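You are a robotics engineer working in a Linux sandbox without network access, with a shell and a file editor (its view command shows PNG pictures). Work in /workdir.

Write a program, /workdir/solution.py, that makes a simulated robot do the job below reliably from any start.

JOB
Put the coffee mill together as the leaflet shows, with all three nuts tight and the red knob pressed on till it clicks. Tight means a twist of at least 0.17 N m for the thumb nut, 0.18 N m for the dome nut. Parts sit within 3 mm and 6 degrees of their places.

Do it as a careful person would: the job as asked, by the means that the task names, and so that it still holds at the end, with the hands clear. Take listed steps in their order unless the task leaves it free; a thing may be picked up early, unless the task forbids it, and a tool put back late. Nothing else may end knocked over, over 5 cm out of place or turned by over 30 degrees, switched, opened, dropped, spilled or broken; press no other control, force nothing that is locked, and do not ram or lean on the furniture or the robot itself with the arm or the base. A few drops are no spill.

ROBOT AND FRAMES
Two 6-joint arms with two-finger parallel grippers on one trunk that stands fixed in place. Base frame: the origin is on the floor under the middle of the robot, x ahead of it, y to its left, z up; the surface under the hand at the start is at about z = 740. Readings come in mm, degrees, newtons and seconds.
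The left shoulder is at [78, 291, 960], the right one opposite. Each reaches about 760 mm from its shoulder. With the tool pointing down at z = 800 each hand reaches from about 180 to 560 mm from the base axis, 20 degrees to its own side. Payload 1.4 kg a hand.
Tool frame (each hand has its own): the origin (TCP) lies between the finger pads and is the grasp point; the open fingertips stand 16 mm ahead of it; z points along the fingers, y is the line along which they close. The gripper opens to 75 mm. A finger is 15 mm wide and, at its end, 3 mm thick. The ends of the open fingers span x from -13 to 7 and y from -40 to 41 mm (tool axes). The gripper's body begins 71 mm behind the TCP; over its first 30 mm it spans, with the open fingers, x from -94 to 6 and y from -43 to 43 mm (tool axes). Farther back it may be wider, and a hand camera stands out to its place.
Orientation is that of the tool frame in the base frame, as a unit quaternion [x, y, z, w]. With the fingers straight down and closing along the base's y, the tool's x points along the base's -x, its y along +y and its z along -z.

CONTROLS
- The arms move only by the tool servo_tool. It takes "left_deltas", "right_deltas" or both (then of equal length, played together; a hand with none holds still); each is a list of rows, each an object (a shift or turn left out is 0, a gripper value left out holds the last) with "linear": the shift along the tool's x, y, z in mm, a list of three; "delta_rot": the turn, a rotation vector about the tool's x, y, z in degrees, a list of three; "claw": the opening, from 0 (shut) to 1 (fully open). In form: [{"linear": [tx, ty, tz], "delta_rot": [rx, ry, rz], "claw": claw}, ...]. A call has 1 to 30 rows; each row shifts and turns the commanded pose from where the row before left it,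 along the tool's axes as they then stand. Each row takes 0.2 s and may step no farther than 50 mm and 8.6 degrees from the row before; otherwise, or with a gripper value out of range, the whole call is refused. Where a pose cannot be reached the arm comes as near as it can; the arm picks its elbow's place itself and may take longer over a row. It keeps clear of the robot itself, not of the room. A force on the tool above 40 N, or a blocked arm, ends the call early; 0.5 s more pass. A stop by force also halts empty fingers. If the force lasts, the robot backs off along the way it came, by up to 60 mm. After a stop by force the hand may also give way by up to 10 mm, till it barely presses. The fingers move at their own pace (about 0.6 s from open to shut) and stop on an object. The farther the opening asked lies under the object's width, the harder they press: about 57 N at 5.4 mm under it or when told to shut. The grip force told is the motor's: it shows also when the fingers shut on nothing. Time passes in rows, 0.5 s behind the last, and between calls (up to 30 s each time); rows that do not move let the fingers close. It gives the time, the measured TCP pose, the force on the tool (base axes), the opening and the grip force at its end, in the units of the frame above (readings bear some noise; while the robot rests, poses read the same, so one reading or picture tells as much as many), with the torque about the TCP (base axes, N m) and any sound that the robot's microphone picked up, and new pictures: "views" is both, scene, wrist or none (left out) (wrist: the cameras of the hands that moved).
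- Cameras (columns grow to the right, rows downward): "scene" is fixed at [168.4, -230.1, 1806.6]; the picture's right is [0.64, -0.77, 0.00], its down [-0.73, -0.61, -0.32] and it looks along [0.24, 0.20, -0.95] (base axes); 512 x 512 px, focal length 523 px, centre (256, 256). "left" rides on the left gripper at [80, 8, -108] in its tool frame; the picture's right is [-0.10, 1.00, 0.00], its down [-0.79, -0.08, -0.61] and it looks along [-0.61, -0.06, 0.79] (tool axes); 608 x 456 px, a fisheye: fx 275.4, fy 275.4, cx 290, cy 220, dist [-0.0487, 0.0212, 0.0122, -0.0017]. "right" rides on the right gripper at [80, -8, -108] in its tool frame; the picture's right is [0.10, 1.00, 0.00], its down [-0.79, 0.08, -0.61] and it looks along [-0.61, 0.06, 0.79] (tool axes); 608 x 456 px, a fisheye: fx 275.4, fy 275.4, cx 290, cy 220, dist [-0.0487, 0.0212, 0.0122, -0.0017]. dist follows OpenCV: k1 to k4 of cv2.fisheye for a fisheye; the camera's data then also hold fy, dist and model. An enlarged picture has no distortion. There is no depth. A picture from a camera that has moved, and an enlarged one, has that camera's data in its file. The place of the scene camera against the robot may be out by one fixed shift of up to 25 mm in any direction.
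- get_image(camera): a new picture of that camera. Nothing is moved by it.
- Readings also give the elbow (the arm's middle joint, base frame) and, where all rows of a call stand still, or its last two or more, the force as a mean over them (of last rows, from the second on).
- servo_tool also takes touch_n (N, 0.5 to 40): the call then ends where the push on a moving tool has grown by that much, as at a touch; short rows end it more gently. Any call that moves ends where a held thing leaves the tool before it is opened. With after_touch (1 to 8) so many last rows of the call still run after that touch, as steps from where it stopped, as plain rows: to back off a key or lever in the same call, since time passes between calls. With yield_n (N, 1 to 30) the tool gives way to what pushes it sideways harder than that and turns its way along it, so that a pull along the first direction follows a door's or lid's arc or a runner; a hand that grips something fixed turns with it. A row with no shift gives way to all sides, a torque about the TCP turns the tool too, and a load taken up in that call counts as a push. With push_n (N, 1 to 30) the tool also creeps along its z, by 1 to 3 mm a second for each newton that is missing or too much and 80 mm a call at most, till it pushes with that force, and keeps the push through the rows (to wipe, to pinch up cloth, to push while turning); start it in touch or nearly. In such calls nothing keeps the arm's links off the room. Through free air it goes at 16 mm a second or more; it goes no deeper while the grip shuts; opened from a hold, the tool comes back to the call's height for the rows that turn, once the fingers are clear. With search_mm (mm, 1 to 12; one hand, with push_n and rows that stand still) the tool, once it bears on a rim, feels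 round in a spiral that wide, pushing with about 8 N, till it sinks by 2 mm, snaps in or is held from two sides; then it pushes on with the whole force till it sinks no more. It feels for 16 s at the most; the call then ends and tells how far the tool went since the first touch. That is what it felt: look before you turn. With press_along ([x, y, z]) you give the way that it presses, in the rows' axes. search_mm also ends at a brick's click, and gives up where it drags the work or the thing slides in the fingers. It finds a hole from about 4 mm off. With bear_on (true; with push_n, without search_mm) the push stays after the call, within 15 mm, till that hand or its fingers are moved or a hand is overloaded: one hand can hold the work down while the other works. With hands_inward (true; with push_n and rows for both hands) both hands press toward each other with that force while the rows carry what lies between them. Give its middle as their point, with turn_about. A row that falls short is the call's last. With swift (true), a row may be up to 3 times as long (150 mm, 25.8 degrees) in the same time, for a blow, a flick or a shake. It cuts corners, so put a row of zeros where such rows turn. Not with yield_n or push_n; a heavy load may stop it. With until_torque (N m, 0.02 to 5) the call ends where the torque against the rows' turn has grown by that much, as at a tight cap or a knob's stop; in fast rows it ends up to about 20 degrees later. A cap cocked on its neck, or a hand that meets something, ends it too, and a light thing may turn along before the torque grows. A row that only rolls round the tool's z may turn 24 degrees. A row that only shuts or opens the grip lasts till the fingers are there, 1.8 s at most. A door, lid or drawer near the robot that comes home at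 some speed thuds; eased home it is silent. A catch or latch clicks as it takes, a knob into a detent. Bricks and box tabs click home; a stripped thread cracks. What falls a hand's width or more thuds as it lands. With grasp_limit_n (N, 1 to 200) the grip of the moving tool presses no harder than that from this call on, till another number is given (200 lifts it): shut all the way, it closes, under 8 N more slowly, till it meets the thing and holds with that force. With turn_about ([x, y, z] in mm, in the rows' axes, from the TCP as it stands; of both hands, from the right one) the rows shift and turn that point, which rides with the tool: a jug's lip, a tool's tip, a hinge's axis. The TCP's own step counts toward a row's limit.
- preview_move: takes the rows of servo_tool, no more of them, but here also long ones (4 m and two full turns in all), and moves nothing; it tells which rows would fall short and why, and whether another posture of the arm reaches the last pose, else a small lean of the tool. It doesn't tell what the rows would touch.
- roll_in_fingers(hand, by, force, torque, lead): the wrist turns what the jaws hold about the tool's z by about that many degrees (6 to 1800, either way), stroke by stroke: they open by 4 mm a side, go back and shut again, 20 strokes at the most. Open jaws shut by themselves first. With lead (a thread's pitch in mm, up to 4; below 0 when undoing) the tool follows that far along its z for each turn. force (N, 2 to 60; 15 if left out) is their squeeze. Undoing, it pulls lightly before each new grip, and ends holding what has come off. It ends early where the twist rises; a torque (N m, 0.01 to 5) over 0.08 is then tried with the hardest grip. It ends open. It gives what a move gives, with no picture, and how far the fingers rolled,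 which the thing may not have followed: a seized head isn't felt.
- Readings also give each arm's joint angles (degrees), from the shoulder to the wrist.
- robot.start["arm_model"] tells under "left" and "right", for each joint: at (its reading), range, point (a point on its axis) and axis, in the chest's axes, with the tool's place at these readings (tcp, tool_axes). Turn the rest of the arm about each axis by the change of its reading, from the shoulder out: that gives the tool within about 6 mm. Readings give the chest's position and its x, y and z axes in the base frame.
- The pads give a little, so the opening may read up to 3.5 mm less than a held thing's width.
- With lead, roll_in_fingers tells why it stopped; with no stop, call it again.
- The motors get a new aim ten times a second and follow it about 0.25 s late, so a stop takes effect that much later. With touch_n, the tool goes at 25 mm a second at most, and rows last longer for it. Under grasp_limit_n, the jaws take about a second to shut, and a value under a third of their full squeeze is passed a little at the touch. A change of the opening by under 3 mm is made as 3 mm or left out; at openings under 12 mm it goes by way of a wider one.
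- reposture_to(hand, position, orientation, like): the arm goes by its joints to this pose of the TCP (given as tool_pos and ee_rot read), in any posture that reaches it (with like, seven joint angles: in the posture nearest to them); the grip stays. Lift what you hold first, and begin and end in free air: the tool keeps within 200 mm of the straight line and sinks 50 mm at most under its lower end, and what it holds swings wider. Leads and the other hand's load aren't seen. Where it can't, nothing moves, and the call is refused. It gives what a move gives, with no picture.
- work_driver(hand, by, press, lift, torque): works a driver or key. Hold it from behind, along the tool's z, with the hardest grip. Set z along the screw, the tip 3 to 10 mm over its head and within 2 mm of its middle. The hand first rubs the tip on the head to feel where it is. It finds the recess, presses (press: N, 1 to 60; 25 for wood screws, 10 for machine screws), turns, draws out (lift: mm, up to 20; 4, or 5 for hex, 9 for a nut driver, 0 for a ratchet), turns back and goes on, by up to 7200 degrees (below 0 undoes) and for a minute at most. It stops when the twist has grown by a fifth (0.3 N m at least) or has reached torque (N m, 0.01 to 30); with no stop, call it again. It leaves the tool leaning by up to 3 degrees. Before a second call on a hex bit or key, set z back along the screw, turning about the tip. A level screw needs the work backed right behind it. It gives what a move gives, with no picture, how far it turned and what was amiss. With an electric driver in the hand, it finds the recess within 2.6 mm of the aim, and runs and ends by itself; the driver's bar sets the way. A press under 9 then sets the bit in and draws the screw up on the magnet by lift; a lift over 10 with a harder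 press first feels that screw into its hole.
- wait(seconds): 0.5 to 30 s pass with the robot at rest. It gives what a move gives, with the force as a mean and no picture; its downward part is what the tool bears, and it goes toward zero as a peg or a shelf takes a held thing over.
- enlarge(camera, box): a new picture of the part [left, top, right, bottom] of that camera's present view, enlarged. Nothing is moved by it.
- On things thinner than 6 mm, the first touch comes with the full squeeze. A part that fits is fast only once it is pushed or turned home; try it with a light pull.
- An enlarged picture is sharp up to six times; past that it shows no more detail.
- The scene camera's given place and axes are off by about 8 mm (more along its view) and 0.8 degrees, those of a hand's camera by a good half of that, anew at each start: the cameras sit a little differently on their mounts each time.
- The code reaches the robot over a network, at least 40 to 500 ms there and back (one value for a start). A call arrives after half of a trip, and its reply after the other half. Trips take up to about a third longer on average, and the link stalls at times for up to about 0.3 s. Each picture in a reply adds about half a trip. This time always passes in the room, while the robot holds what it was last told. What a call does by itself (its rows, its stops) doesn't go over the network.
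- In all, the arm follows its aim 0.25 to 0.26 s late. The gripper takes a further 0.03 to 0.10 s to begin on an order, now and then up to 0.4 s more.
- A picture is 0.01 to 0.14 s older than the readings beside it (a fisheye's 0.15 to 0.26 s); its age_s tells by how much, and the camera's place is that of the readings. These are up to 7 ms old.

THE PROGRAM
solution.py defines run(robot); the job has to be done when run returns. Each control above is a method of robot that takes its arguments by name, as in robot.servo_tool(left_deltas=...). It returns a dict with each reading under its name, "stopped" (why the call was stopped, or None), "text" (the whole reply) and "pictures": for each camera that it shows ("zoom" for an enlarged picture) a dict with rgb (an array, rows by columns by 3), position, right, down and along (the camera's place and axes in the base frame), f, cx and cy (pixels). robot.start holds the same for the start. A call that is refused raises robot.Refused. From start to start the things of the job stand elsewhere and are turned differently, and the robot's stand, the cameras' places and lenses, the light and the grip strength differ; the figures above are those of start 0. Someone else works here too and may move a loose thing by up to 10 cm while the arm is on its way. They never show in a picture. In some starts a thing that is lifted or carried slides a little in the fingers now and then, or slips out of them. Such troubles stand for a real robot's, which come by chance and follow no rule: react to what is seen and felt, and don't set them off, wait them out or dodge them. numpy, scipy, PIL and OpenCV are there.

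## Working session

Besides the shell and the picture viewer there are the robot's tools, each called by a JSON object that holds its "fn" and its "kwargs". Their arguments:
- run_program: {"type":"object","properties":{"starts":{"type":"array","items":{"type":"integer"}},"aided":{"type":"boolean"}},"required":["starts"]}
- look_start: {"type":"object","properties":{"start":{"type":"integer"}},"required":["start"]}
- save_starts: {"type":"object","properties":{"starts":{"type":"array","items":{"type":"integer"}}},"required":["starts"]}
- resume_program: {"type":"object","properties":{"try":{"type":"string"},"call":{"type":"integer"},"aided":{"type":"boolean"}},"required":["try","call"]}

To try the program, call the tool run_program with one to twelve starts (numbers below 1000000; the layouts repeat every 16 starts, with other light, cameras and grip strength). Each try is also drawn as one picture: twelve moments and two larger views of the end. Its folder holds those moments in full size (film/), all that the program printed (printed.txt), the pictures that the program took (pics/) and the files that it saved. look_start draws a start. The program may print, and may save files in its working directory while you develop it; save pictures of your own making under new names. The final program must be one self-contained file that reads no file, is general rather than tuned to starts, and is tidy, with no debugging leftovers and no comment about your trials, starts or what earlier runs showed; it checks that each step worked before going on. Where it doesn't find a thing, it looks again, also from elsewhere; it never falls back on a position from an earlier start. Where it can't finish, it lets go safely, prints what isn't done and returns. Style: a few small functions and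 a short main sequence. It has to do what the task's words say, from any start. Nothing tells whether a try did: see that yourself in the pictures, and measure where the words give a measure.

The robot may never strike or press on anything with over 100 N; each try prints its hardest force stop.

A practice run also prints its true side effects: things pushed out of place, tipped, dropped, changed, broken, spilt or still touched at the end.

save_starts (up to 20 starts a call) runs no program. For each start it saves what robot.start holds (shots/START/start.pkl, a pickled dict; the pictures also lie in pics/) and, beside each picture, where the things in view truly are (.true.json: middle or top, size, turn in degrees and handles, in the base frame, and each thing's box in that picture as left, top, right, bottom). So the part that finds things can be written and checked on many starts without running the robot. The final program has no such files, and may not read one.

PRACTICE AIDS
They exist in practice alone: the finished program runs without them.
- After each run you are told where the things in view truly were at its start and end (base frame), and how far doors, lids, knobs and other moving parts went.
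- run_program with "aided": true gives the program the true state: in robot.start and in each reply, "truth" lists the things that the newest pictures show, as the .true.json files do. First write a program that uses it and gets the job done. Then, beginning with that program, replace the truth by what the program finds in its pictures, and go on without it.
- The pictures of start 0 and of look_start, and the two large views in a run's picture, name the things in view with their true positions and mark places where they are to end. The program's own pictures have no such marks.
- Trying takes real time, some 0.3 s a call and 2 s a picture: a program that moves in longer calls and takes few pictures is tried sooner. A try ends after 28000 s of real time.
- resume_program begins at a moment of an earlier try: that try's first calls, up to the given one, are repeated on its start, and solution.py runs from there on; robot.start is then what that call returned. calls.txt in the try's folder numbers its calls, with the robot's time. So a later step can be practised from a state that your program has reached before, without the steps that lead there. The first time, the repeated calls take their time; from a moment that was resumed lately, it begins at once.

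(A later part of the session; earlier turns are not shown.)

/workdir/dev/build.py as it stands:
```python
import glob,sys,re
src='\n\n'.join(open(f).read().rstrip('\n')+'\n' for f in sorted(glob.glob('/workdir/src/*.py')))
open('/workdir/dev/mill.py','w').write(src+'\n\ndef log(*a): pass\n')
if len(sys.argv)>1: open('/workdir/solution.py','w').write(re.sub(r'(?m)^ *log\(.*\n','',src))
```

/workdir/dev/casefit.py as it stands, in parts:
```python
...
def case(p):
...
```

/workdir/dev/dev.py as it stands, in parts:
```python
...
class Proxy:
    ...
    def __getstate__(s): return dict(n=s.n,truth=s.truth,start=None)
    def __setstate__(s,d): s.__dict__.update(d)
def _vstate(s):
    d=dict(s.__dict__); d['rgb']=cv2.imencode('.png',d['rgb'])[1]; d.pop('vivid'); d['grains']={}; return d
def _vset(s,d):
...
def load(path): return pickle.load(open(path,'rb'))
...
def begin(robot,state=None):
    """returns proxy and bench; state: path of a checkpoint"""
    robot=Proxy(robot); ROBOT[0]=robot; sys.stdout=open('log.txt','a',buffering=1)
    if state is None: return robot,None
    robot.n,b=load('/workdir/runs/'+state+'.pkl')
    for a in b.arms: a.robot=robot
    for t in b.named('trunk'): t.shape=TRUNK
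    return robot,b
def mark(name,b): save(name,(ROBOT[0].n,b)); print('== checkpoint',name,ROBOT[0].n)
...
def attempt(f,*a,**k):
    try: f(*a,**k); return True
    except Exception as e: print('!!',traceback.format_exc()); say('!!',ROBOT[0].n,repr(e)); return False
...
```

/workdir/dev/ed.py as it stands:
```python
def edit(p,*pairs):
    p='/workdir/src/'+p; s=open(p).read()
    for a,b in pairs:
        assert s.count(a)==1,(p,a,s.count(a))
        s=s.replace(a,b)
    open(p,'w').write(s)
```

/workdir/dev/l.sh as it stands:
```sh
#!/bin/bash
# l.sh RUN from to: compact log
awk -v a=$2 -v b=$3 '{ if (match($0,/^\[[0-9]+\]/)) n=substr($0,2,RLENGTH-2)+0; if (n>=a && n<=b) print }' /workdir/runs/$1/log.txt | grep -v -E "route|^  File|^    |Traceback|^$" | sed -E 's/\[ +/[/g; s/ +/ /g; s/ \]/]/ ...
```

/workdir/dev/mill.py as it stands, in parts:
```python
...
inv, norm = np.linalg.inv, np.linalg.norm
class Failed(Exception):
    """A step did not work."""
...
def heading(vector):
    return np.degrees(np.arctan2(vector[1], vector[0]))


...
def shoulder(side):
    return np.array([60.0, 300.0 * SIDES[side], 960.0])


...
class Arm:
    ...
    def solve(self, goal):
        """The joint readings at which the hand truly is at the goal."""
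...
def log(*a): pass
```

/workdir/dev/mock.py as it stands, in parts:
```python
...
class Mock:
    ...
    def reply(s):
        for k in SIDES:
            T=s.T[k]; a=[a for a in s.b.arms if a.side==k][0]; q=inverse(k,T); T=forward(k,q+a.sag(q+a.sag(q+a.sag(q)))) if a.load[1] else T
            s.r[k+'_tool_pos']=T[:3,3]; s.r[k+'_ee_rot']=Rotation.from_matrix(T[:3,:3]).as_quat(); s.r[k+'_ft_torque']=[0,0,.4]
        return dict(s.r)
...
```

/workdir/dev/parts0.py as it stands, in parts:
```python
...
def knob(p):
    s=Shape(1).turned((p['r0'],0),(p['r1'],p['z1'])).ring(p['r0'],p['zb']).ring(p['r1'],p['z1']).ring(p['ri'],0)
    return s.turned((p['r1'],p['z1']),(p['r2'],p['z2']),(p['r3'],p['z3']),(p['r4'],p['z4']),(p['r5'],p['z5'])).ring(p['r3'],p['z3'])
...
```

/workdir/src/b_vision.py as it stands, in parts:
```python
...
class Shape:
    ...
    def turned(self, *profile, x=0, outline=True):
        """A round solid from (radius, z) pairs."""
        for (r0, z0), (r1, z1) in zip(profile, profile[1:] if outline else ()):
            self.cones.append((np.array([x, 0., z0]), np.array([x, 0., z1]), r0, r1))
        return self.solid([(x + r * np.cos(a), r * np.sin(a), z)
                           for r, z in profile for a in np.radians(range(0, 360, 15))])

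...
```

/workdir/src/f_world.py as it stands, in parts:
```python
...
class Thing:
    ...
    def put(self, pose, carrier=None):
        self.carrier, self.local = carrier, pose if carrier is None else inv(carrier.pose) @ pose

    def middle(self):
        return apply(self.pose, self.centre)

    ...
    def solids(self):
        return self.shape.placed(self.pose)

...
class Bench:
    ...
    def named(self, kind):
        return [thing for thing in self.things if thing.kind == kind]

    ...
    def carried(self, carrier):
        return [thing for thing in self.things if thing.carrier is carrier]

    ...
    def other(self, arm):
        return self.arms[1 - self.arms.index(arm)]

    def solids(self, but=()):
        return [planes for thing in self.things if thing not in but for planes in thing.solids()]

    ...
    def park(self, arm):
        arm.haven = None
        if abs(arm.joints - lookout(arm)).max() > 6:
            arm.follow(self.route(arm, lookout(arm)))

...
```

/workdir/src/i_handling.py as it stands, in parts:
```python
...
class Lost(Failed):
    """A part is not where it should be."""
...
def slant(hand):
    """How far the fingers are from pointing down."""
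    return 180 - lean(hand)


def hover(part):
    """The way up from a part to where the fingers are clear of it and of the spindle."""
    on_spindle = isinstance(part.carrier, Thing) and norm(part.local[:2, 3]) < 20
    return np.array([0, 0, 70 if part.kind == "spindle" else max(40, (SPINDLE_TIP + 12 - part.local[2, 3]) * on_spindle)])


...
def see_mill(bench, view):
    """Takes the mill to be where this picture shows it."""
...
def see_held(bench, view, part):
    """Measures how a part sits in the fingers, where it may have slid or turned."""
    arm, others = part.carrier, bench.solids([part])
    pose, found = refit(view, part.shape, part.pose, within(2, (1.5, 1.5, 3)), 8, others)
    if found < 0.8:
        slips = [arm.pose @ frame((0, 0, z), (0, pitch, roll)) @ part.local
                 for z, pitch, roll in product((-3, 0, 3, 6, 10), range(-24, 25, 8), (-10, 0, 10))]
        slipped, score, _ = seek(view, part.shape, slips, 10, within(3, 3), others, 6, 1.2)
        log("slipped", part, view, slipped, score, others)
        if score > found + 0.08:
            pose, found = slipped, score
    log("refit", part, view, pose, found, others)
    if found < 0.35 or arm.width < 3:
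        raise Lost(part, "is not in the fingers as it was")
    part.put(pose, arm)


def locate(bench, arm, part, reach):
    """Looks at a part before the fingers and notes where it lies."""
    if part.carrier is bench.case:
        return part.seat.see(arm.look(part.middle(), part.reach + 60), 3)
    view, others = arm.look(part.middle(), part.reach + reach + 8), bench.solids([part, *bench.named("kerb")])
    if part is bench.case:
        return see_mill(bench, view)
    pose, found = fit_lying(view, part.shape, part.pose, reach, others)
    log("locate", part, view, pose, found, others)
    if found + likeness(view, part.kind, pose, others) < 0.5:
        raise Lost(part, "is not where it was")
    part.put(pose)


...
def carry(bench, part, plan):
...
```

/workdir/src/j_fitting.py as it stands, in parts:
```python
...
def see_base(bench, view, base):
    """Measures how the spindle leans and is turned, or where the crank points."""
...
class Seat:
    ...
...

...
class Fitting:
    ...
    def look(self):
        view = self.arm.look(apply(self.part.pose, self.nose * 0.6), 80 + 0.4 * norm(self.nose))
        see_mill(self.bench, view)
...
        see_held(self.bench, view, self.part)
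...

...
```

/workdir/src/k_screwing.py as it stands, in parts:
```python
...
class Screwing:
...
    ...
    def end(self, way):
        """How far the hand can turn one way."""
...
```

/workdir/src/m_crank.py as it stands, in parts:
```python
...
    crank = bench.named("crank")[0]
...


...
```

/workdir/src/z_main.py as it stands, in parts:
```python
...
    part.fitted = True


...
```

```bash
    arm, height = grip.arm, 20 if part.carrier is None else hover(part)[2]
    take(bench, part, grip)
    arm.move(above(arm.pose, height))
    see_held(bench, arm.look(part.middle(), part.reach + 15), part)


def let_go(arm, part, way, carrier=None):
    pose, arm.load = part.pose, NO_LOAD
    arm.relax()
    arm.jaws(min(OPEN, arm.width + SPARE))
    part.put(pose, carrier)
    arm.move(frame(way) @ arm.pose)


def set_down(bench, part, goal):
    """Stands a held part on the mat."""
    arm, part.seat = part.carrier, None
    bench.travel(arm, above(goal @ inv(part.local), 25))
    see_held(bench, arm.look(part.middle(), part.reach + 15), part)
    arm.move(above(goal @ inv(part.local), 4))
    arm.settle(above(goal @ inv(part.local), 4), 1.5, part.local[:3, 3], (0.3, 0.3, 0.7, 1, 1, 0.1))
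    arm.move(above(goal @ inv(part.local), -2))
    let_go(arm, part, hover(part))
    part.put(goal)
    locate(bench, arm, part, 12)


def carry(bench, part, plan):
    """Picks a part up, unless it is held, and sets it down as planned."""
    if plan is None:
        raise Failed(f"no grip serves for the {part.kind}")
    grip, goal = plan
    log("carry", part.kind, grip.arm.side, slant(part.pose @ grip.pose), slant(goal @ grip.pose), goal[:3, 3], lean(goal))
    if part.carrier is not grip.arm:
        pick_up(bench, part, grip)
    set_down(bench, part, goal)


def fetch(bench, part, goals, way, usable):
    """Picks a part up by a grip that serves at one of the goals, shifting or righting it first if need be."""
    def direct(pose):
        tilts = TILTS if upright(pose) else TIPPING_TILTS
        return choose(bench, part, rated(bench, part, pose, filter(usable, grips(bench, part, pose, tilts))), goals, way)

    def onward(pose):
        return direct(pose) or not upright(pose) and righting(bench, part, pose)

    for _ in range(6):
        plan = direct(part.pose)
        if plan:
            log("fetch", part.kind, plan[0].arm.side, slant(part.pose @ plan[0].pose))
            pick_up(bench, part, plan[0])
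            return plan[1]
        toward = goals[0][:3, 3]
        carry(bench, part, onward(part.pose) or shifting(bench, part, toward, onward) or shifting(bench, part, toward))
    raise Failed(f"the {part.kind} can't be got hold of the right way")
'''
open('/workdir/src/i_handling.py','w').write(s)
s=open('/workdir/src/b_vision.py').read()
s+='''

def refit(view, shape, pose, holds, reach, others):
    """Fits a shape near where it should be; gives its pose and the share of its edges that were found."""
    guesses = [view.sweep(shape, pose, reach, 0.8, others)[1], pose]
    return max((fit([view], shape, guess, holds, 1.2, others)[:2] for guess in guesses), key=lambda result: result[1])
'''
open('/workdir/src/b_vision.py','w').write(s)
edit('g_survey.py',
('def see_case(view, guess, others=()):','def see_case(view, guess, others=(), shape=CASE):'),
('''    pose = seek(view, CASE, guesses, 45, FREE, others, tries=4, slack=2)[0]
    return fit([view], CASE, pose, FREE, 2, others)''','''    pose = seek(view, shape, guesses, 45, FREE, others, tries=4, slack=2)[0]
    return fit([view], shape, pose, FREE, 2, others)'''))
edit('h_finding.py',
('''            results.append((found + likeness(view, kind, pose, others), Thing(kind, pose)))
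''','''            results.append((found + likeness(view, kind, pose, others) - 0.04 * (tip != tips[0]), Thing(kind, pose)))
'''))
E
python t.py
cat > ../src/j_fitting.py <<'E'
# ---------------------------------------------------------------- fitting the parts

# kind: what it is fitted to, its seat's height on that, the heights over the seat at which it meets something,
# how much its turn matters
SEATS = {
    "drawer": ("case", 13.8, [105.6], 0.8), "spindle": ("case", 79, [11], 0), "ring burr": ("case", 90, [10], 0.4),
    "hopper": ("case", 100, [60, 12], 1), "thumb nut": ("case", 102.5, [9.5], 0),
    "bush": ("spindle", 54.5, [58.5], 0), "lid": ("spindle", 68, [14], 0), "collar": ("spindle", 82, [31], 0),
    "crank": ("spindle", 93, [20], 0.25), "dome nut": ("spindle", 104.6, [8.4], 0), "knob": ("crank", 8.2, [17.4], 0),
}
DRAWER_LEFT_OUT = 46


def see_base(bench, view, base):
    """Measures how the spindle leans and is turned, or where the crank points."""
    holds = hinged(base.shape, (0, 0, 10 * (base.kind == "spindle")), within(0.3, (0.6, 0.6, 8)))
    others = bench.solids([base])
    pose, found, _ = fit([view], base.shape, base.pose, holds, 1.0, others)
    if base.kind == "crank" and found < 0.7:
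        swung = [base.pose @ turn(z=yaw) for yaw in np.arange(0, 360, 1.5)]
        guess = max(swung, key=lambda pose: view.sweep(base.shape, pose, 0, 1.5, others)[0])
        pose, found = max((pose, found), fit([view], base.shape, guess, holds, 2.0, others)[:2], key=lambda result: result[1])
    log("base", base, view, pose, found, others)
    if found > 0.4:
        base.put(pose, bench.case)
    elif base.kind == "crank":
        raise Failed("the crank is not to be seen")


class Seat:
    """The place on the mill where a part belongs."""

    def __init__(self, bench, part, place):
        base, level, self.entries, self.keyed = SEATS[part.kind]
        self.bench, self.part, self.base = bench, part, bench.named(base)[0]
        self.local, self.axis = shift(*place, level), turn(x=90 * (part.kind == "drawer"))
        self.clear = 12 + self.entries[0]
        if part.kind != "spindle" and not any(place):
            self.clear = 12 + SPINDLE_TIP + MAT - self.pose()[2, 3]

    def pose(self, height=0, x=0, y=0, yaw=0):
        """The part's pose so far from the seat."""
        return self.base.pose @ self.local @ self.axis @ frame((x, y, height), (0, 0, yaw)) @ inv(self.axis)

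    def miss(self):
        return untwist(inv(self.pose() @ self.axis) @ self.part.pose @ self.axis)

    def reached(self):
        """Tells whether the part was last seen on the seat."""
        miss = self.miss()
        return self.part.carrier is self.bench.case and norm(miss[:3]) < 2.8 and norm(miss[3:5]) < 5

    def see(self, view, span):
        """Finds the part on its way to the seat, within a span of where it was."""
        part, bench, miss = self.part, self.bench, self.miss()
        see_mill(bench, view)
        if self.base is not bench.case and not part.fitted:
            see_base(bench, view, self.base)
        holds = hinged(part.shape, (0, 0, 0), within((0.7, 0.7, 3), (2, 2, 5), self.axis))
        others, was = bench.solids([part]), np.clip(miss[2], 0, self.clear)
        guesses = [self.pose(height, yaw=miss[5]) for height in np.arange(max(0, was - span), min(was + span, self.clear), 2)]
        pose, found, _ = max((fit([view], part.shape, guess, holds, 1.5, others) for guess in guesses),
                             key=lambda result: result[1])
        log("mounted", part, view, pose, found, others, untwist(inv(self.pose()) @ pose))
        if found < 0.5:
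            raise Lost(part, "is not on the mill")
        part.put(pose, bench.case)

    def watch(self, span):
        """Takes a camera to the seat and looks for the part there."""
        place = apply(self.pose(), self.part.centre * (self.part.kind != "drawer"))
        self.see(self.bench.watch(place, 95, self.bench.carried(self.bench.case)), span)


class Fitting:
    """Brings a part to its seat, by pictures that show them both."""

    def __init__(self, bench, part, yaws, place=(0, 0), usable=lambda grip: slant(grip.pose) < 50):
        """Fetches the part and holds it before the seat at this place, turned by one of the yaws."""
        seat, short = Seat(bench, part, place), DRAWER_LEFT_OUT * (part.kind == "drawer")
        goals, before = [seat.pose(short, yaw=yaw) for yaw in yaws], seat.pose()
        goal = fetch(bench, part, goals, (before @ seat.axis)[:3, 2] * (seat.clear - short), usable)
        seat.local = seat.local @ turn(z=heading((inv(before) @ goal)[:3, 0]))
        self.bench, self.part, self.arm, self.seat, part.seat = bench, part, part.carrier, seat, seat
        self.nose, self.weights = np.zeros(3), (1, 1, 0.3, 0.25, 0.25, 0.02 + seat.keyed)
        if part.kind == "drawer":
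            self.nose, self.weights = np.array([0, seat.entries[0], 0]), (1, 1, 1, 0.6, 0.6, seat.keyed)
        bench.travel(self.arm, self.hand(seat.clear))
        self.look()
        self.arm.settle(self.hand(seat.clear), 2)

    def hand(self, *offset):
        """The hand's pose that has the part so far from its seat."""
        return self.seat.pose(*offset) @ inv(self.part.local)

    def height(self):
        return self.seat.miss()[2]

    def look(self):
        view = self.arm.look(apply(self.part.pose, self.nose * 0.6), 80 + 0.4 * norm(self.nose))
        see_mill(self.bench, view)
        if self.seat.base is not self.bench.case:
            see_base(self.bench, view, self.seat.base)
        see_held(self.bench, view, self.part)
        log("miss", self.seat.miss())

    def aim(self, height, tolerance):
        for _ in range(3):
            self.arm.settle(self.hand(height), tolerance, apply(self.part.local, self.nose), self.weights)
            self.look()
            if norm(self.arm.way(self.hand(height), apply(self.part.local, self.nose), self.weights)) < 1.5 * tolerance:
                break

    def lower(self, height, enough, radii=(0.8, 1.6, 2.4)):
        """Goes in toward a height, and feels round if the part catches; tells whether it got far enough."""
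        self.arm.move(self.hand(height))
        for radius in radii:
            log("lower", height, self.seat.miss())
            if self.height() < enough:
                return True
            self.arm.follow([self.arm.solve(self.hand(height, radius * np.cos(a), radius * np.sin(a)))
                             for a in np.radians(range(0, 405, 45))] + [self.arm.solve(self.hand(height))])
        log("lower", height, self.seat.miss())
        return self.height() < enough

    def enter(self, entry, depth=7):
        for _ in range(3):
            self.arm.move(self.hand(entry + 4))
            self.aim(entry + 3, 0.6)
            if self.lower(entry - depth, entry - depth / 2):
                return
        raise Failed(f"the {self.part.kind} does not go in")

    def slide(self, height):
        """Slides the part on till it is so far from its seat; tells whether it got there."""
        while self.height() > height + 16 and self.lower(self.height() - 14, self.height() - 10):
            pass
        return self.lower(height - 2, height + 2.5)

    def leave(self):
        """Lets go, draws the fingers clear and looks where the part is."""
        tips = apply(self.arm.pose, (0, 0, 16))[2] - MAT
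        over_spindle = norm(self.arm.pose[:2, 3] - self.bench.case.pose[:2, 3]) < 40
        let_go(self.arm, self.part, (0, 0, max(25, (SPINDLE_TIP + 12 - tips) * over_spindle)), self.bench.case)
        self.seat.see(self.arm.look(self.part.middle(), 40 + max(45, self.part.reach)), 15)


def seated(part):
    return part.seat is not None and part.seat.reached()


def mount(bench, part, yaws=ROUND):
    """Slides a part down to its seat."""
    if not seated(part):
        fitting = Fitting(bench, part, yaws)
        for entry in fitting.seat.entries:
            fitting.enter(entry)
        fitting.slide(0)
        fitting.leave()
    if not seated(part):
        raise Failed(f"the {part.kind} is not on its seat")
    part.local = level(part.local) if part.kind == "hopper" else part.local
E
cat > ../src/k_screwing.py <<'E'
# ---------------------------------------------------------------- screwing

STUDS = ((48, 48), (-48, -48))
PITCHES = {"thumb nut": 0.8, "dome nut": 1.0}
TIGHT = 0.28  # the twist to be read, with the wrist's own friction in it


def stroke(side, case, stud):
    """By how many degrees an upright hand can turn a thumb nut, between the hopper and its wrist's limit."""
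    out = apply(case, (*stud, 0))[:2] - shoulder(side)[:2]
    aside = abs(wrap(heading(case[:2, :2] @ stud) - heading(out)))
    return min(120, 173 - aside) * (230 < norm(out) < 440)


def threaded(nut):
    """Tells whether a nut was last seen on its thread."""
    return isinstance(nut.carrier, Thing) and nut.seat.miss()[2] < nut.seat.entries[0] - 2.5


class Screwing:
    """Turns a nut with an upright hand, stroke by stroke."""

    def __init__(self, bench, nut, arm, place):
        """Brings the nut over its thread, or the fingers round it if it is on that."""
        def usable(grip):
            return grip.arm is arm and slant(grip.pose) < 4

        self.bench, self.nut, self.arm, self.width, self.fitting = bench, nut, arm, GRIPS[nut.kind][0][2], None
        if threaded(nut):
            nut.put(nut.seat.pose(nut.seat.miss()[2]), bench.case)
            pairs = rated(bench, nut, nut.pose, filter(usable, grips(bench, nut, nut.pose)))
            if not pairs:
                raise Failed(f"no grip serves for the {nut.kind}")
            approach(bench, nut, pairs[0][1])
            self.grip = pairs[0][1].pose
        else:
            self.fitting = Fitting(bench, nut, ROUND, place, usable)
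            self.grip = inv(nut.local)
        self.seat, self.height, self.angle, self.ends = nut.seat, max(0, nut.seat.miss()[2]), 0, []

    def hand(self, angle, height):
        return self.seat.pose(height, yaw=angle) @ self.grip

    def end(self, way):
        """How far the hand can turn one way."""
        skin, angle = gripper(self.width + 10).skin, self.angle
        while abs(angle) < 250:
            hand = self.hand(angle + way, 0)
            if leeway(self.arm.solve(hand)) < 6 or self.bench.room(apply(hand, skin[skin[:, 2] < 5]), [self.nut]) < 6.5:
                break
            angle += way
        return angle

    def turn_to(self, angle, height, pace=15, **options):
        angles = np.linspace(self.angle, angle, int(abs(angle - self.angle) / pace) + 2)[1:]
        self.angle = angle
        self.arm.follow([self.arm.solve(self.hand(a, height)) for a in angles], swift=pace > 8, **options)

    def turn_back(self):
        self.turn_to(self.ends[0], self.height, 20, width=self.width + 10)

    def see_nut(self):
        """Measures how high the nut stands over its seat."""
        view = self.arm.look(self.nut.middle(), 75)
        see_mill(self.bench, view)
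        others = self.bench.solids([self.nut])
        pose, found, _ = max((fit([view], self.nut.shape, self.seat.pose(height), within((0.3, 0.3, 3), 0.3), 1, others)
                              for height in np.arange(0, self.height + 3, 1.5)), key=lambda result: result[1])
        log("nut", self.nut, view, pose, found, others, untwist(inv(self.seat.pose()) @ pose))
        if found < 0.45:
            raise Lost(self.nut, "is not on its thread")
        self.nut.put(pose, self.bench.case)
        self.height = max(0, self.seat.miss()[2])

    def start(self):
        """Presses the nut on and turns it till the thread has it."""
        entry = self.seat.entries[0]
        for _ in range(3):
            self.turn_to(self.ends[0], entry + 4)
            self.seat.local, self.ends, self.angle = self.seat.local @ turn(z=self.angle), self.ends - self.angle, 0
            self.fitting.aim(entry + 3, 0.6)
            self.grip = inv(self.nut.local)
            self.arm.move(self.hand(0, entry - 7))
            log("pressed", self.seat.miss())
            self.turn_to(self.ends[1], entry - 8, 7)
            self.height = self.seat.miss()[2]
            log("started", self.seat.miss())
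            if self.height < entry - 2.5:
                return self.nut.put(self.seat.pose(self.height), self.bench.case)
            self.arm.move(self.hand(self.angle, entry + 4))
        raise Failed(f"the {self.nut.kind} does not take")

    def run_down(self):
        """Turns the nut with a light grip till it is down."""
        per_stroke = PITCHES[self.nut.kind] * (self.ends[0] - self.ends[1]) / 360
        for _ in range(int(3 / per_stroke) + 3):
            self.turn_back()
            self.arm.resync()
            self.see_nut()
            if self.height < 0.5:
                return
            for count in range(int(np.clip(self.height / per_stroke, 1, 4))):
                if count:
                    self.turn_back()
                self.turn_to(self.ends[1], self.height, width=self.width - 2.5)
                self.height = max(0, self.height - per_stroke)
                log("stroke", self.arm.reply[self.arm.side + "_ft_torque"][2], self.arm.width, self.arm.way(self.hand(self.angle, self.height), (0, 0, 0), 1))

    def tighten(self):
        """Turns the nut slowly with a firm grip till it resists enough."""
        for _ in range(10):
            self.arm.settle(self.hand(self.angle, self.height), 1)
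            self.arm.jaws(0)
            while self.angle > self.ends[1] + 10:
                self.turn_to(max(self.angle - 25, self.ends[1]), self.height, 5)
                log("firm", self.arm.reply[self.arm.side + "_ft_torque"][2])
                if self.arm.reply[self.arm.side + "_ft_torque"][2] > TIGHT:
                    return
            self.turn_back()
        raise Failed(f"the {self.nut.kind} does not get tight")

    def finish(self):
        """Screws the nut down tight and leaves it."""
        self.ends = np.array([self.end(5), self.end(-5)])
        log("ends", self.ends)
        if self.ends[0] - self.ends[1] < 20:
            raise Failed(f"there is no room to turn the {self.nut.kind}")
        if self.fitting:
            self.start()
        self.run_down()
        self.tighten()
        self.arm.relax()
        self.arm.jaws(self.width + 10)
        self.see_nut()
        self.arm.move(above(self.arm.pose, 30))
        if self.height > 1.5:
            raise Failed(f"the {self.nut.kind} is not down")


def screw_thumb_nut(bench, nut):
    taken = [other.local[:2, 3] for other in bench.named("thumb nut") if other.fitted]
    stud = min((stud for stud in STUDS if all(norm(place - stud) > 9 for place in taken)),
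               key=lambda stud: norm(apply(bench.case.pose, (*stud, 0)) - nut.middle()))
    arm = max(bench.arms, key=lambda arm: stroke(arm.side, bench.case.pose, stud))
    Screwing(bench, nut, arm, stud).finish()
E
cat > ../src/m_crank.py <<'E'
# ---------------------------------------------------------------- the crank, its nut and its knob

SWEEP = Shape().turned((32, 190), (112, 258), (130, 298), (130, 420), outline=False)


def see_square(bench, spindle):
    """Finds how the spindle's square end is turned."""
    view = bench.watch(apply(spindle.pose, (0, 0, 80)), 45, bench.carried(bench.case))
    see_mill(bench, view)
    see_base(bench, view, spindle)
    others = bench.solids([spindle]) + spindle.solids()
    pose, found, _ = max((fit([view], SQUARE, spindle.pose @ turn(z=yaw), within(0.3, (0.1, 0.1, 1)), 0.3, others)
                          for yaw in range(0, 90, 3)), key=lambda result: result[1])
    log("square", Thing("square", spindle.pose, SQUARE), view, pose, found, others)
    spindle.put(spindle.pose @ turn(z=heading((inv(spindle.pose) @ pose)[:3, 0])), bench.case)


def mount_crank(bench, crank):
    """Sets the crank on the spindle's tip, and tries it a little turned either way till it takes the square."""
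    if seated(crank):
        return
    if crank.carrier is None:
        see_square(bench, bench.named("spindle")[0])
    fitting = Fitting(bench, crank, range(0, 360, 90), usable=lambda grip: grip.width > 20 and slant(grip.pose) < 35)
    fitting.enter(fitting.seat.entries[0])
    first = fitting.seat.local
    for yaw in (0, 5, -5, 10, -10, 15, -15, 22, -22):
        fitting.arm.move(fitting.hand(13))
        fitting.seat.local = first @ turn(z=yaw)
        fitting.arm.move(fitting.hand(13), 1.5)
        if fitting.lower(-2, 2.5, (0.8,)):
            break
    else:
        raise Failed("the crank does not take the square")
    fitting.leave()
    if not seated(crank):
        raise Failed("the crank is not on its seat")


def crank_at(bench, angle):
    """The crank's pose when it points so far from the case's x."""
    crank = bench.named("crank")[0]
    return crank.pose @ turn(z=angle - heading(crank.local[:3, 0]))


def see_crank(bench):
    """Looks where the crank points, from the case's x; a fitted knob goes with it."""
    crank, knobs = bench.named("crank")[0], [knob for knob in bench.named("knob") if knob.fitted]
    view = bench.watch(apply(crank.pose, (20, 0, -20)), 120, bench.carried(bench.case))
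    see_mill(bench, view)
    see_base(bench, view, crank)
    for knob in knobs:
        knob.put(knob.seat.pose(), bench.case)
    return heading(crank.local[:3, 0])


def forks(bench, arms, yaws, tilts):
    """The ways of putting two fingers round the crank's end, or round the knob on it."""
    height, width = (27, 28) if bench.named("knob")[0].fitted else (1, 20)
    return [Grip(arm, pinching((82, 0, height + tilt / 30), yaw, tilt), width) for arm, yaw, tilt in product(arms, yaws, tilts)]


def fork(bench, grip):
    """Puts two fingers round the crank's end, with a little play."""
    arm, crank = grip.arm, bench.named("crank")[0]
    arm.jaws(grip.opening + 8)
    bench.travel(arm, above(crank.pose @ grip.pose, 40))
    arm.resync()
    view = arm.look(apply(crank.pose, (40, 0, -20)), 120)
    see_mill(bench, view)
    see_base(bench, view, crank)
    arm.move(above(crank.pose @ grip.pose, 40), 3)
    arm.move(crank.pose @ grip.pose, 1.5)
    arm.jaws(grip.width + 2)


def unfork(arm):
    arm.busy = False
    arm.jaws(arm.width + SPARE + 6)
    arm.move(above(arm.pose, 40))


def turn_crank(bench, wanted, tolerance):
    """Leads the crank round till it points the wanted way."""
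    crank, turning = bench.named("crank")[0], bench.named("crank") + bench.named("knob")
    for _ in range(6):
        angle = see_crank(bench)
        by = wrap(wanted - angle)
        log("crank", angle, by)
        if abs(by) < tolerance:
            return
        options = [(share * min(grip.ease(bench, crank_at(bench, angle + by * part), hover(crank), turning)
                                for part in (0, share / 2, share)) ** 0.3, share, grip)
                   for share in (1, 0.6, 0.3) for grip in forks(bench, bench.arms, (0, 30, -30, 180, 150, 210), (0, 20, 40))]
        worth, share, grip = max(options, key=lambda option: option[0])
        if worth == 0:
            raise Failed("no hand gets to the crank")
        fork(bench, grip)
        angles = np.linspace(angle, angle + by * share, int(abs(by * share) / 5) + 2)[1:]
        grip.arm.follow([grip.arm.solve(crank_at(bench, angle) @ grip.pose) for angle in angles])
        grip.arm.settle(crank_at(bench, angles[-1]) @ grip.pose, 0.8)
        crank.put(crank_at(bench, angles[-1]), bench.case)
        unfork(grip.arm)
    raise Failed("the crank does not point the right way")


def steadying(bench, arm):
    """Where the crank should point for this hand to hold it, clear of the one that turns the nut, and the grip."""
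    crank, now, options = bench.named("crank")[0], see_crank(bench), []
    sweep = Thing("sweep", bench.case.pose, SWEEP)
    for by, grip in product(range(-180, 180, 12), forks(bench, [arm], (180, 160, 200, 140, 220), (60, 70, 80))):
        pose = crank_at(bench, now + by)
        ease = grip.ease(bench, pose, hover(crank), [crank]) / (1 - slant(grip.pose) / 100)
        if ease > 0:
            room = min(sweep.gap(apply(above(pose @ grip.pose, up), gripper(grip.opening).skin)) for up in (0, 20))
            options.append((ease + min(room, 10) / 30 - abs(by) / 1000 - 0.2 * (by != 0), now + by, grip))
    if not options:
        raise Failed("no hand gets to the crank")
    log("steadying", max(options, key=lambda option: option[0])[:2], now)
    return max(options, key=lambda option: option[0])[1:]


def screw_dome_nut(bench, nut):
    """One hand holds the crank while the other turns the nut."""
    arm = min(bench.arms, key=lambda arm: norm(bench.case.pose[:2, 3] - shoulder(arm.side)[:2]))
    angle, grip = steadying(bench, bench.other(arm))
    if abs(wrap(angle - heading(bench.named("crank")[0].local[:3, 0]))) > 5:
        turn_crank(bench, angle, 5)
    screwing = Screwing(bench, nut, arm, (0, 0))
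    arm.busy = True
    fork(bench, grip)
    arm.busy, grip.arm.busy = False, True
    screwing.finish()
    bench.park(arm)
    unfork(grip.arm)


def press_knob(bench, knob):
    """Presses the knob onto the crank's pin, harder and harder, till it clicks."""
    turn_crank(bench, 0, 3)
    fitting = Fitting(bench, knob, ROUND, (82, 0), lambda grip: slant(grip.pose) < 20)
    arm, clicked = fitting.arm, False
    fitting.enter(fitting.seat.entries[0])
    fitting.slide(3)
    for force in range(5, 36, 5):
        arm.load = (arm.load[0], -force)
        arm.move(fitting.hand(0))
        log("press", force, fitting.seat.miss(), arm.reply[arm.side + "_contact_force"], [key for key in arm.reply if "sound" in key or "click" in key])
        clicked = "click" in arm.reply["text"]
        if clicked or fitting.height() < -8:
            break
    fitting.leave()
    if not (clicked and seated(knob)):
        raise Failed("the knob did not click home")
E
cat > ../src/z_main.py <<'E'
# ---------------------------------------------------------------- the job

def withdraw(bench, arm):
    """Takes a hand back from its work, with the part that it still holds."""
    arm.busy = False
    arm.resync()
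    for thing in bench.carried(arm):
        if thing is bench.case or arm.width < 3:
            thing.put(thing.pose)
            thing.astray, arm.load = True, NO_LOAD
    if not bench.carried(arm):
        arm.jaws(min(OPEN, arm.width + SPARE))
    if arm.haven is not None:
        haven, arm.haven = arm.haven, None
        arm.shunned.append(arm.bound_for)
        arm.move(haven)


def free_hands(bench):
    for arm in bench.arms:
        withdraw(bench, arm)
    for part in [part for arm in bench.arms for part in bench.carried(arm)]:
        part.astray = False
        carry(bench, part, shifting(bench, part, part.middle()))


def on_mill(part):
    """Looks whether a part that was on its way to its seat has come to rest there."""
    try:
        part.seat.watch(part.seat.clear)
    except Lost:
        return False
    part.astray = False
    return True


def recover(bench):
    """After a mishap: frees the hands, and finds the case and whatever has gone astray."""
    free_hands(bench)
    find_case(bench)
    for part in [thing for thing in bench.things if thing.astray and thing.kind in KIT]:
        if part.seat is None or not on_mill(part):
            bench.things.remove(part)
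            bench.last_seen = part.middle()
    if missing(bench) - {"block"}:
        survey(bench, bench.last_seen)


def next_part(bench, kind):
    """The part of a kind that is to be fitted next: one that is on the mill already, or else the nearest."""
    parts = [part for part in bench.named(kind) if not part.fitted]
    if not parts:
        raise Failed(f"the {kind} was not found")
    return min(parts, key=lambda part: part.pose[0, 3] * (part.carrier is None))


def persist(bench, work):
    """Does a piece of work, putting things in order and trying again after a mishap."""
    for attempt in range(7):
        try:
            if attempt:
                recover(bench)
            return work()
        except Failed as mishap:
            print("mishap:", mishap)
            log("mishap", mishap)
    raise Failed("it went wrong too often")


def assemble(bench, kind, step):
    part = next_part(bench, kind)
    step(bench, part)
    part.fitted = True


def mount_spindle(bench, spindle):
    if spindle.carrier is None:
        stand_case(bench, False)
        shut_drawer(bench, bench.named("drawer")[0])
    mount(bench, spindle)


def last_touches(bench):
    turn_crank(bench, 0, 1.2)
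    shut_drawer(bench, bench.named("drawer")[0])


STEPS = (
    ("drawer", insert_drawer),
    ("spindle", mount_spindle),
    ("ring burr", lambda bench, ring: mount(bench, ring, (0, 180))),
    ("hopper", lambda bench, hopper: mount(bench, hopper, (45, 225))),
    ("thumb nut", screw_thumb_nut),
    ("thumb nut", screw_thumb_nut),
    ("bush", mount),
    ("lid", mount),
    ("collar", mount),
    ("crank", mount_crank),
    ("dome nut", screw_dome_nut),
    ("knob", press_knob),
)
E
cat > t.py <<'E'
from ed import edit
s=open('/workdir/src/l_case.py').read()
s=s[:s.index('    take(bench, case, grip)')]+'''    take(bench, case, grip)
    start = level(case.pose)
    steps = int(norm(untwist(inv(start) @ stop) / (10, 10, 10, 4, 4, 4))) + 1
    arm.move(above(start @ inv(case.local), 14))
    arm.follow([arm.solve(above(between(start, stop, k / steps) @ inv(case.local), 14)) for k in range(1, steps + 1)])
    log("skimmed", untwist(inv(stop) @ case.pose))
    arm.move(above(stop @ inv(case.local), 2))
    arm.load = NO_LOAD
    arm.move(stop @ inv(case.local))
    log("lowered", untwist(inv(stop) @ case.pose))
    let_go(arm, case, hover(case))
    see_mill(bench, arm.look(case.middle(), 140))


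def find_case(bench):
    """Looks for the case where it was, and then all round there."""
    case = bench.case
    view, now = bench.watch(case.middle(), 170, [case, *bench.carried(case)]), on_mat(*case.pose[:2, 3], heading(case.pose[:3, 0]))
    case.put(now)
    pose, found, _ = see_case(view, now, bench.solids([case]))
    if found < 0.6:
        view = view.arm.look()
        guesses = [shift(x, y) @ now @ turn(z=yaw) for x, y, yaw in product((-70, 0, 70), (-70, 0, 70), range(-40, 41, 8))]
        case.put(seek(view, CASE, guesses, 45, within(15, 3), tries=8, slack=3)[0])
        view = bench.watch(case.middle(), 170, [case, *bench.carried(case)])
        pose, found, _ = see_case(view, case.pose, bench.solids([case]))
    log("case", case, view, pose, found, [])
    case.put(now if found < 0.5 else pose)
    if found < 0.5:
        raise Failed("the case was not found")


def stand_case(bench, lane):
    """Clears the ground that is needed and moves the case, till it stands well."""
    for _ in range(5):
        goal, blocking = stand_for(bench, lane)
        stand = bench.case.pose if goal is None else goal
        log("stand", stand[:2, 3], heading(stand[:3, 0]), goal is None, [thing.kind for thing in blocking])
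        later = stand if awkwardness(stand) < 1.8 else on_mat(300, 0, heading(stand[:3, 0]))
        bench.reserved = footprint(zone(level(bench.case.pose), stand, lane) + zone(stand, later, False), 20)
        for part in sorted(blocking, key=lambda part: -norm(part.middle() - bench.case.middle())):
            carry(bench, part, shifting(bench, part, part.middle()))
        if goal is None:
            return
        skim(bench, goal)
    raise Failed("the case does not come to stand well")


def push_home(bench, drawer):
    """Pushes the drawer in by its pull, with the shut fingers."""
    home = bench.case.pose @ DRAWER_HOME
    out = 9 - (inv(home) @ drawer.pose)[1, 3]
    push = max(pushes(bench), key=lambda push: push.ease(bench, home, -out * home[:3, 1], [drawer])
               * (1.2 if norm(push.arm.pose[:3, 3] - home[:3, 3]) < 200 else 1))
    arm = push.arm

    def hand(out, up=0):
        return bench.case.pose @ DRAWER_HOME @ shift(0, -out, up) @ push.pose

    log("push", arm.side, slant(push.pose), heading(push.pose[:3, 1]) - 90)
    arm.jaws(0)
    bench.travel(arm, hand(out, 25))
    see_mill(bench, arm.look(bench.case.middle(), 140))
    arm.move(hand(out), 1.5)
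    arm.follow(arm.straight(hand(-8), step=6))
    log("pushed", untwist(inv(hand(0)) @ arm.pose), arm.reply[arm.side + "_contact_force"])
    arm.move(hand(12))
    drawer.put(bench.case.pose @ DRAWER_HOME, bench.case)
    bench.travel(arm, raised(arm, arm.joints, 100))


def shut_drawer(bench, drawer):
    """Looks at the drawer in the case, and pushes it till it is home."""
    drawer.seat.local = DRAWER_HOME
    for _ in range(5):
        drawer.seat.watch(70)
        if drawer.seat.miss()[2] < 1.8:
            return
        push_home(bench, drawer)
    raise Failed("the drawer does not go home")


def insert_drawer(bench, drawer):
    if drawer.carrier is None or drawer.seat.miss()[2] > 90:
        stand_case(bench, True)
        fitting = Fitting(bench, drawer, [0], (0, -62))
        fitting.enter(fitting.seat.entries[0], 16)
        fitting.look()
        fitting.slide(DRAWER_LEFT_OUT)
        let_go(fitting.arm, drawer, (0, 0, 30), bench.case)
    shut_drawer(bench, drawer)
'''
open('/workdir/src/l_case.py','w').write(s)
edit('l_case.py',('''(0, 16, 32, 48), (5, 20)):
        hand = about((0, 0, 19), (lean_out, 0, 0)) @ pinching((0, 0, 19), yaw, tilt)''','''(0, 16, 32, 48), (12, 24)):
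        hand = about((0, 0, 21), (lean_out, 0, 0)) @ pinching((0, 0, 21), yaw, tilt)'''))
edit('f_world.py',('''np.zeros(GRID.shape[:2], bool)
''','''np.zeros(GRID.shape[:2], bool)
        self.last_seen = self.case.middle()
'''))
edit('k_screwing.py',('''        if threaded(nut):''','''        if threaded(nut):'''))
E
python t.py; python build.py; python -c "import mill"
```

```text
(no output)
```

```bash
cd /workdir/dev; grep -h "mounted" ../runs/0[23]*/log.txt | awk '{k=$3; for(i=1;i<=NF;i++) if($i=="found") s[k]=s[k]" "$(i+1)} END{for(k in s) print k,s[k]}'; cat > t.py <<'E'
from ed import edit
edit('f_world.py',('''    def middle(self):
''','''    def mounted(self):
        return isinstance(self.carrier, Thing)

    def middle(self):
'''))
edit('i_handling.py',
('isinstance(part.carrier, Thing) and norm','part.mounted() and norm'),
('''    if part.carrier is bench.case:
        return part.seat.see''','''    if part.mounted():
        return part.seat.see'''),
('''    """Measures how a part sits in the fingers, where it may have slid or turned."""
    arm, others = part.carrier, bench.solids([part])
''','''    """Measures how a part sits in the fingers, where it may have slid or turned; tells whether it was seen."""
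    arm, others = part.carrier, bench.solids([part])
    if arm.width < 3:
        raise Lost(part, "has left the fingers")
'''),
('''    if found < 0.35 or arm.width < 3:
        raise Lost(part, "is not in the fingers as it was")
    part.put(pose, arm)
''','''    if found > 0.4:
        part.put(pose, arm)
    return found > 0.4
'''),
('''20 if part.carrier is None else hover(part)[2]''','''hover(part)[2] if part.mounted() else 20'''))
edit('j_fitting.py',
('self.part.carrier is self.bench.case and norm','self.part.mounted() and norm'),
('''        part.put(pose, bench.case)

    def watch''','''        part.put(pose, self.base if part.kind == "knob" else bench.case)

    def watch'''),
('''        see_held(self.bench, view, self.part)
''','''        if not see_held(self.bench, view, self.part):
            raise Failed(f"the {self.part.kind} is not in the fingers as it was")
'''))
edit('k_screwing.py',('isinstance(nut.carrier, Thing) and','nut.mounted() and'),
('''        self.ends = np.array([self.end(5)''','''        see_mill(self.bench, self.arm.look(self.nut.middle(), 80))
        self.ends = np.array([self.end(5)'''))
edit('m_crank.py',
('''    """Looks where the crank points, from the case's x; a fitted knob goes with it."""
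    crank, knobs = bench.named("crank")[0], [knob for knob in bench.named("knob") if knob.fitted]
''','''    """Looks where the crank points, from the case's x."""
    crank = bench.named("crank")[0]
'''),
('''    for knob in knobs:
        knob.put(knob.seat.pose(), bench.case)
''',''),
('''(27, 28) if bench.named("knob")[0].fitted else''','''(27, 28) if bench.carried(bench.named("crank")[0]) else'''),
('''    crank, turning = bench.named("crank")[0], bench.named("crank") + bench.named("knob")
''','''    crank = bench.named("crank")[0]
    turning = [crank, *bench.carried(crank)]
'''),
('''[key for key in arm.reply if "sound" in key or "click" in key])''','''arm.reply["text"][-200:].split("\\n")[-1])'''))
edit('z_main.py',('''        part.astray = False
        carry(''','''        carry('''))
s=open('dev.py').read()
s=s.replace("""    s.__dict__.update(d)
    if s.shape is None""","""    s.__dict__.update(dict(seat=None,astray=False)|d)
    if s.shape is None""").replace("""    for a in b.arms: a.robot=robot
""","""    for a in b.arms: a.robot=robot; a.__dict__.update(dict(haven=None,bound_for=None,shunned=[])|a.__dict__); a.reply=robot.start
    b.__dict__.setdefault('last_seen',b.case.middle())
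""").replace("d['grains']={};","d['grains']={}; d['copies']={};")
open('dev.py','w').write(s)
E
python t.py; python build.py; cat > ../solution.py <<'E'
import sys; sys.path.insert(0,'/workdir/dev')
from dev import *
_see=Screwing.see_nut
def see_nut(s):
    _see(s)
    if s.nut.kind=='dome nut':
        v=s.arm.look(s.nut.middle(),130); c=s.bench.named('crank')[0]; see_base(s.bench,v,c); log('crank yaw',heading(c.local[:3,0]))
Screwing.see_nut=see_nut
def go(b):
    assemble(b,'dome nut',screw_dome_nut); mark('10',b)
    turn_crank(b,0,1.2); mark('turned',b)
    assemble(b,'knob',press_knob); mark('11',b)
    turn_crank(b,0,1.2)
    for a in b.arms: b.park(a)
def run(robot):
    robot,b=begin(robot,'030_start1/9')
    attempt(go,b)
E
python - <<'E'
from dev import *
n,b=load('/workdir/runs/030_start1/9.pkl')
for a in b.arms: a.shunned=[]
mill.see_crank=lambda b: heading(b.named('crank')[0].local[:3,0])
t=time.time(); arm=min(b.arms,key=lambda a:norm(b.case.pose[:2,3]-shoulder(a.side)[:2]))
ang,g=steadying(b,b.other(arm)); print(arm.side,ang,slant(g.pose),heading(g.pose[:3,1])-90,time.time()-t,g.arm.solve(crank_at(b,ang)@g.pose), heading(b.case.pose[:3,0]))
E
```

```text
spindle  0.85 0.89 0.90 0.86
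hopper  0.89 0.86 0.89 0.88
lid  0.90 0.83 0.84 0.91
bush  0.89 0.84 0.88
ring  0.90 0.80 0.92 0.88
drawer  0.90 0.38
knob  0.16
crank  0.61 0.42 0.52
collar  0.88 0.85 0.82 0.81
[0] steadying (np.float64(0.8771027998788967), np.float64(-9.785207586278446)) -57.79
left -9.785207586278446 80.0 -180.0 3.197309970855713 [ 25.96   2.28 154.27 -44.86  60.63  22.61] -81.54504686918355
```

```bash
cd /workdir/dev; python - <<'E'
from ed import edit
edit('j_fitting.py',('''        if found < 0.5:
            raise Lost(part, "is not on the mill")''','''        if found < 0.6:
            raise Lost(part, "is not on the mill")'''))
E
python build.py
```

```text
(no output)
```

{"fn": "resume_program", "kwargs": {"try": "030_start1", "call": 362}}

```text
start 1: the program ran to its end; ended at 1046 s after 83 calls; force stops 0; side effects: mill dome is still touched; picture: runs/032_start1/film.png
truly, at the start (base frame, mm): mill case middle [319.0, 115.0, 796.0], turned -81.0 degrees; grounds drawer middle [330.0, 313.0, 763.0], turned -96.0 degrees; burr spindle middle [548.0, 118.0, 797.0], turned 72.0 degrees; ring burr middle [544.0, 227.0, 751.0], turned -1.0 degrees; copper hopper middle [464.0, 206.0, 763.0], turned -92.0 degrees; bearing bush middle [454.0, -114.0, 754.0], turned 99.0 degrees; hopper lid middle [583.0, 348.0, 747.0], turned -89.0 degrees; notched collar middle [546.0, -205.0, 744.0], turned 73.0 degrees; mill crank middle [320.0, -211.0, 753.0], turned -143.0 degrees; thumb nut middle [476.0, 11.0, 747.0], turned -40.0 degrees; thumb nut middle [397.0, -158.0, 747.0], turned -83.0 degrees; dome nut middle [357.0, -80.0, 749.0], turned -8.0 degrees; crank knob middle [484.0, -215.0, 753.0], turned 119.0 degrees; spindle rest middle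 [535.0, -78.0, 750.0], turned 90.0 degrees; dark bar middle [302.0, 535.0, 748.0], turned -90.0 degrees; dark bar middle [252.0, 535.0, 748.0], turned -90.0 degrees
truly, at the end (base frame, mm): mill case middle [295.0, 61.0, 796.0], turned -82.0 degrees; grounds drawer middle [330.0, 313.0, 763.0], turned -96.0 degrees; burr spindle middle [294.0, 60.0, 875.0], turned 90.0 degrees; ring burr middle [295.0, 61.0, 841.0], turned 98.0 degrees; copper hopper middle [295.0, 61.0, 863.0], turned 143.0 degrees; bearing bush middle [294.0, 61.0, 888.0], turned 116.0 degrees; hopper lid middle [295.0, 61.0, 893.0], turned -123.0 degrees; notched collar middle [294.0, 60.0, 906.0], turned 127.0 degrees; mill crank middle [294.0, 18.0, 920.0], turned -90.0 degrees; thumb nut middle [476.0, 11.0, 747.0], turned -40.0 degrees; thumb nut middle [397.0, -158.0, 747.0], turned -83.0 degrees; dome nut middle [295.0, 59.0, 938.0], turned -167.0 degrees; crank knob middle [484.0, -215.0, 753.0], turned 119.0 degrees; spindle rest middle [535.0, -78.0, 750.0], turned 90.0 degrees; coffee mill leaflet middle [697.0, 72.0, 873.0], turned -90.0 degrees
!! 445 Failed('the dome nut does not take')
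```

```bash
cd /workdir/dev; W=170 ./l.sh 032_start1 0 999; head -3 ../runs/032_start1/calls.txt
```

```text
[364] refit mill #1 0.84 d[1.3 0.4 -0.7 -0.1 -0.2 -0.2] at [292.2 62.1 739.5] lean 0.1
[364] base crank #2 0.66 d[0 -0 0 0 -0 0.1] at [292.3 62.4 910.7] lean 2.1
[364] steadying (np.float64(0.8857742337138119), np.float64(-9.64466022060001)) -57.64
[366] refit mill #3 0.84 d[-0.1 -0.2 -0.2 -0.1 -0.1 0.1] at [291.9 62.1 739.2] lean 0.3
[366] base crank #4 0.65 d[0.1 -0.1 -0 0.1 -0 0] at [292.3 62.7 910.4] lean 2.0
[366] crank -57.62 47.97
[371] refit mill #5 0.85 d[-1.1 0.5 0.7 0.3 -0 0.2] at [292.6 63.2 740] lean 0.1
[371] base crank #6 0.73 d[0 0.9 -0.2 -0 0.2 1.3] at [292.1 63.8 911.1] lean 2.4
[383] refit mill #7 0.88 d[-1 -0.3 -0.2 0 0.5 -0] at [292 64.8 739.7] lean 0.4
[383] base crank #8 0.59 d[0.1 0.5 -0.1 -0.1 0.2 0.6] at [291.8 63.8 911] lean 2.2
[383] crank -9.05 -0.59
[383] fetch dome nut left 0.0
[387] locate dome nut #9 0.85 d[0.5 1 -0.3 -0 0 0.1] at [355.4 -76.1 738.2] lean 0.2
[390] locate dome nut #10 0.78 d[-1.9 -1.7 0.2 -0 0 0] at [353.5 -77.9 738.5] lean 0.2
[396] shut dome nut 24.8 [-0 -0.47 -0.4 0.29 -0.52 -0.51]
[398] slipped dome nut #11 0.57 d[0.7 -1.2 -11.2 0.5 -24.3 10.2] at [354.9 -75 735] lean 23.4
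[398] refit dome nut #12 0.79 d[-0.1 -0.2 1.5 0.1 -0.7 0] at [350.6 -74.6 747.1] lean 1.1
[400] refit mill #13 0.85 d[1.7 -1.7 -0.2 0.1 -0.3 -0.1] at [290.9 62.6 739.5] lean 0.2
[400] base spindle #14 0.00 d[-0 -0 -0 -0 0 0] at [290.9 62.2 818.4] lean 0.6
[400] refit dome nut #15 0.90 d[-0.5 -0.2 0.8 0 -0.4 0] at [291.3 61.4 940.5] lean 0.4
[400] miss [0.98 1.32 17.48 -0.22 0.2 0.11]
[408] refit mill #16 0.86 d[-1.1 1.7 0.6 -0 -0.1 0.3] at [292.4 63.7 740.2] lean 0.2
[408] base crank #17 0.44 d[0 -0.2 -0 -0 0.1 -0.3] at [291.6 63.9 911.4] lean 2.4
[418] refit mill #18 0.86 d[-0.1 -0.2 -0.6 -0.1 0 -0.1] at [292.1 63.8 739.5] lean 0.1
[418] ends [135 -100]
[420] refit mill #19 0.84 d[0.9 -0.8 -0.8 0.3 0.4 -0.4] at [291.8 63.3 738.7] lean 0.6
[420] base spindle #20 0.00 d[0 -0 -0 0 0 0] at [291.5 62.5 817.6] lean 1.0
[420] refit dome nut #21 0.87 d[-0.1 0.2 0.1 0.1 -0.3 -0] at [291 63.5 934.3] lean 0.8
[420] miss [2.32 -0.4 12.1 0.07 0.13 -0.43]
[422] refit mill #22 0.83 d[0.4 -0.1 0.9 -0.2 -0.1 -0] at [291.5 62.8 739.6] lean 0.4
[422] base spindle #23 0.00 d[-0 -0 0 0 -0 0] at [291.4 62.1 818.4] lean 0.7
[422] refit dome nut #24 0.85 d[-0 0 0.1 0.1 -0.2 -0] at [290.1 61.9 933.7] lean 0.3
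[422] miss [0.48 0.2 10.67 0.45 0.26 0.07]
[423] pressed [0.04 -1.59 9.78 -0.67 0.57 0.11]
[425] started [1.14 -2.1 7.22 -0.9 1.14 125.45]
[430] refit mill #25 0.78 d[-0.2 0.3 -0.2 0.1 -0.1 -0] at [291.9 62.9 739.4] lean 0.4
[430] base spindle #26 0.00 d[-0 -0 0 0 0 0] at [291.7 62.3 818.3] lean 0.8
[430] refit dome nut #27 0.80 d[-2.1 -0 0.7 -0.1 -0.4 0] at [289.5 59.6 935.4] lean 1.4
[430] miss [-2.16 -0.24 12.56 -0.32 -0.44 -1.07]
[434] refit mill #28 0.81 d[0 0.1 -0.1 0.1 -0 0.2] at [292.1 62.9 739.3] lean 0.5
[434] base spindle #29 0.00 d[-0 -0 0 0 -0 -0] at [291.7 62.3 818.1] lean 0.9
[434] refit dome nut #30 0.81 d[-0.3 0.1 0.5 0 -0.1 -0] at [289.8 61.4 934.5] lean 1.9
[434] miss [-0.32 0.08 11.8 -0.24 -1.07 -2.73]
[435] pressed [-4.29 -2.37 11 -1.4 1.13 -0.57]
[437] started [0.44 -5.95 11.16 -1.74 2.77 125.37]
[441] refit mill #31 0.81 d[0.1 0.4 0.2 0.2 -0.1 0] at [292.8 62.8 739.5] lean 0.7
[441] base spindle #32 0.00 d[-0 0 0 -0 0 0] at [292.1 62.3 818.3] lean 1.1
[441] slipped dome nut #33 0.79 d[-3.4 0.3 2.8 0 -25.3 10.1] at [290 62 938.5] lean 25.9
[441] refit dome nut #34 0.78 d[-0.1 0 0.2 0 -0 -0] at [290.4 61.3 935] lean 1.1
[441] miss [-0.33 -0.73 12.08 0.09 0 -1.41]
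[442] pressed [-1.61 -2.03 11.39 -1.1 0.72 -0.51]
[444] started [1.87 -4.04 9.25 -1.46 1.55 125.36]
mill.Failed: the dome nut does not take
!! 445 Failed('the dome nut does not take')
1 3.3 s servo_tool
2 8.1 s servo_tool
3 12.5 s servo_tool
```

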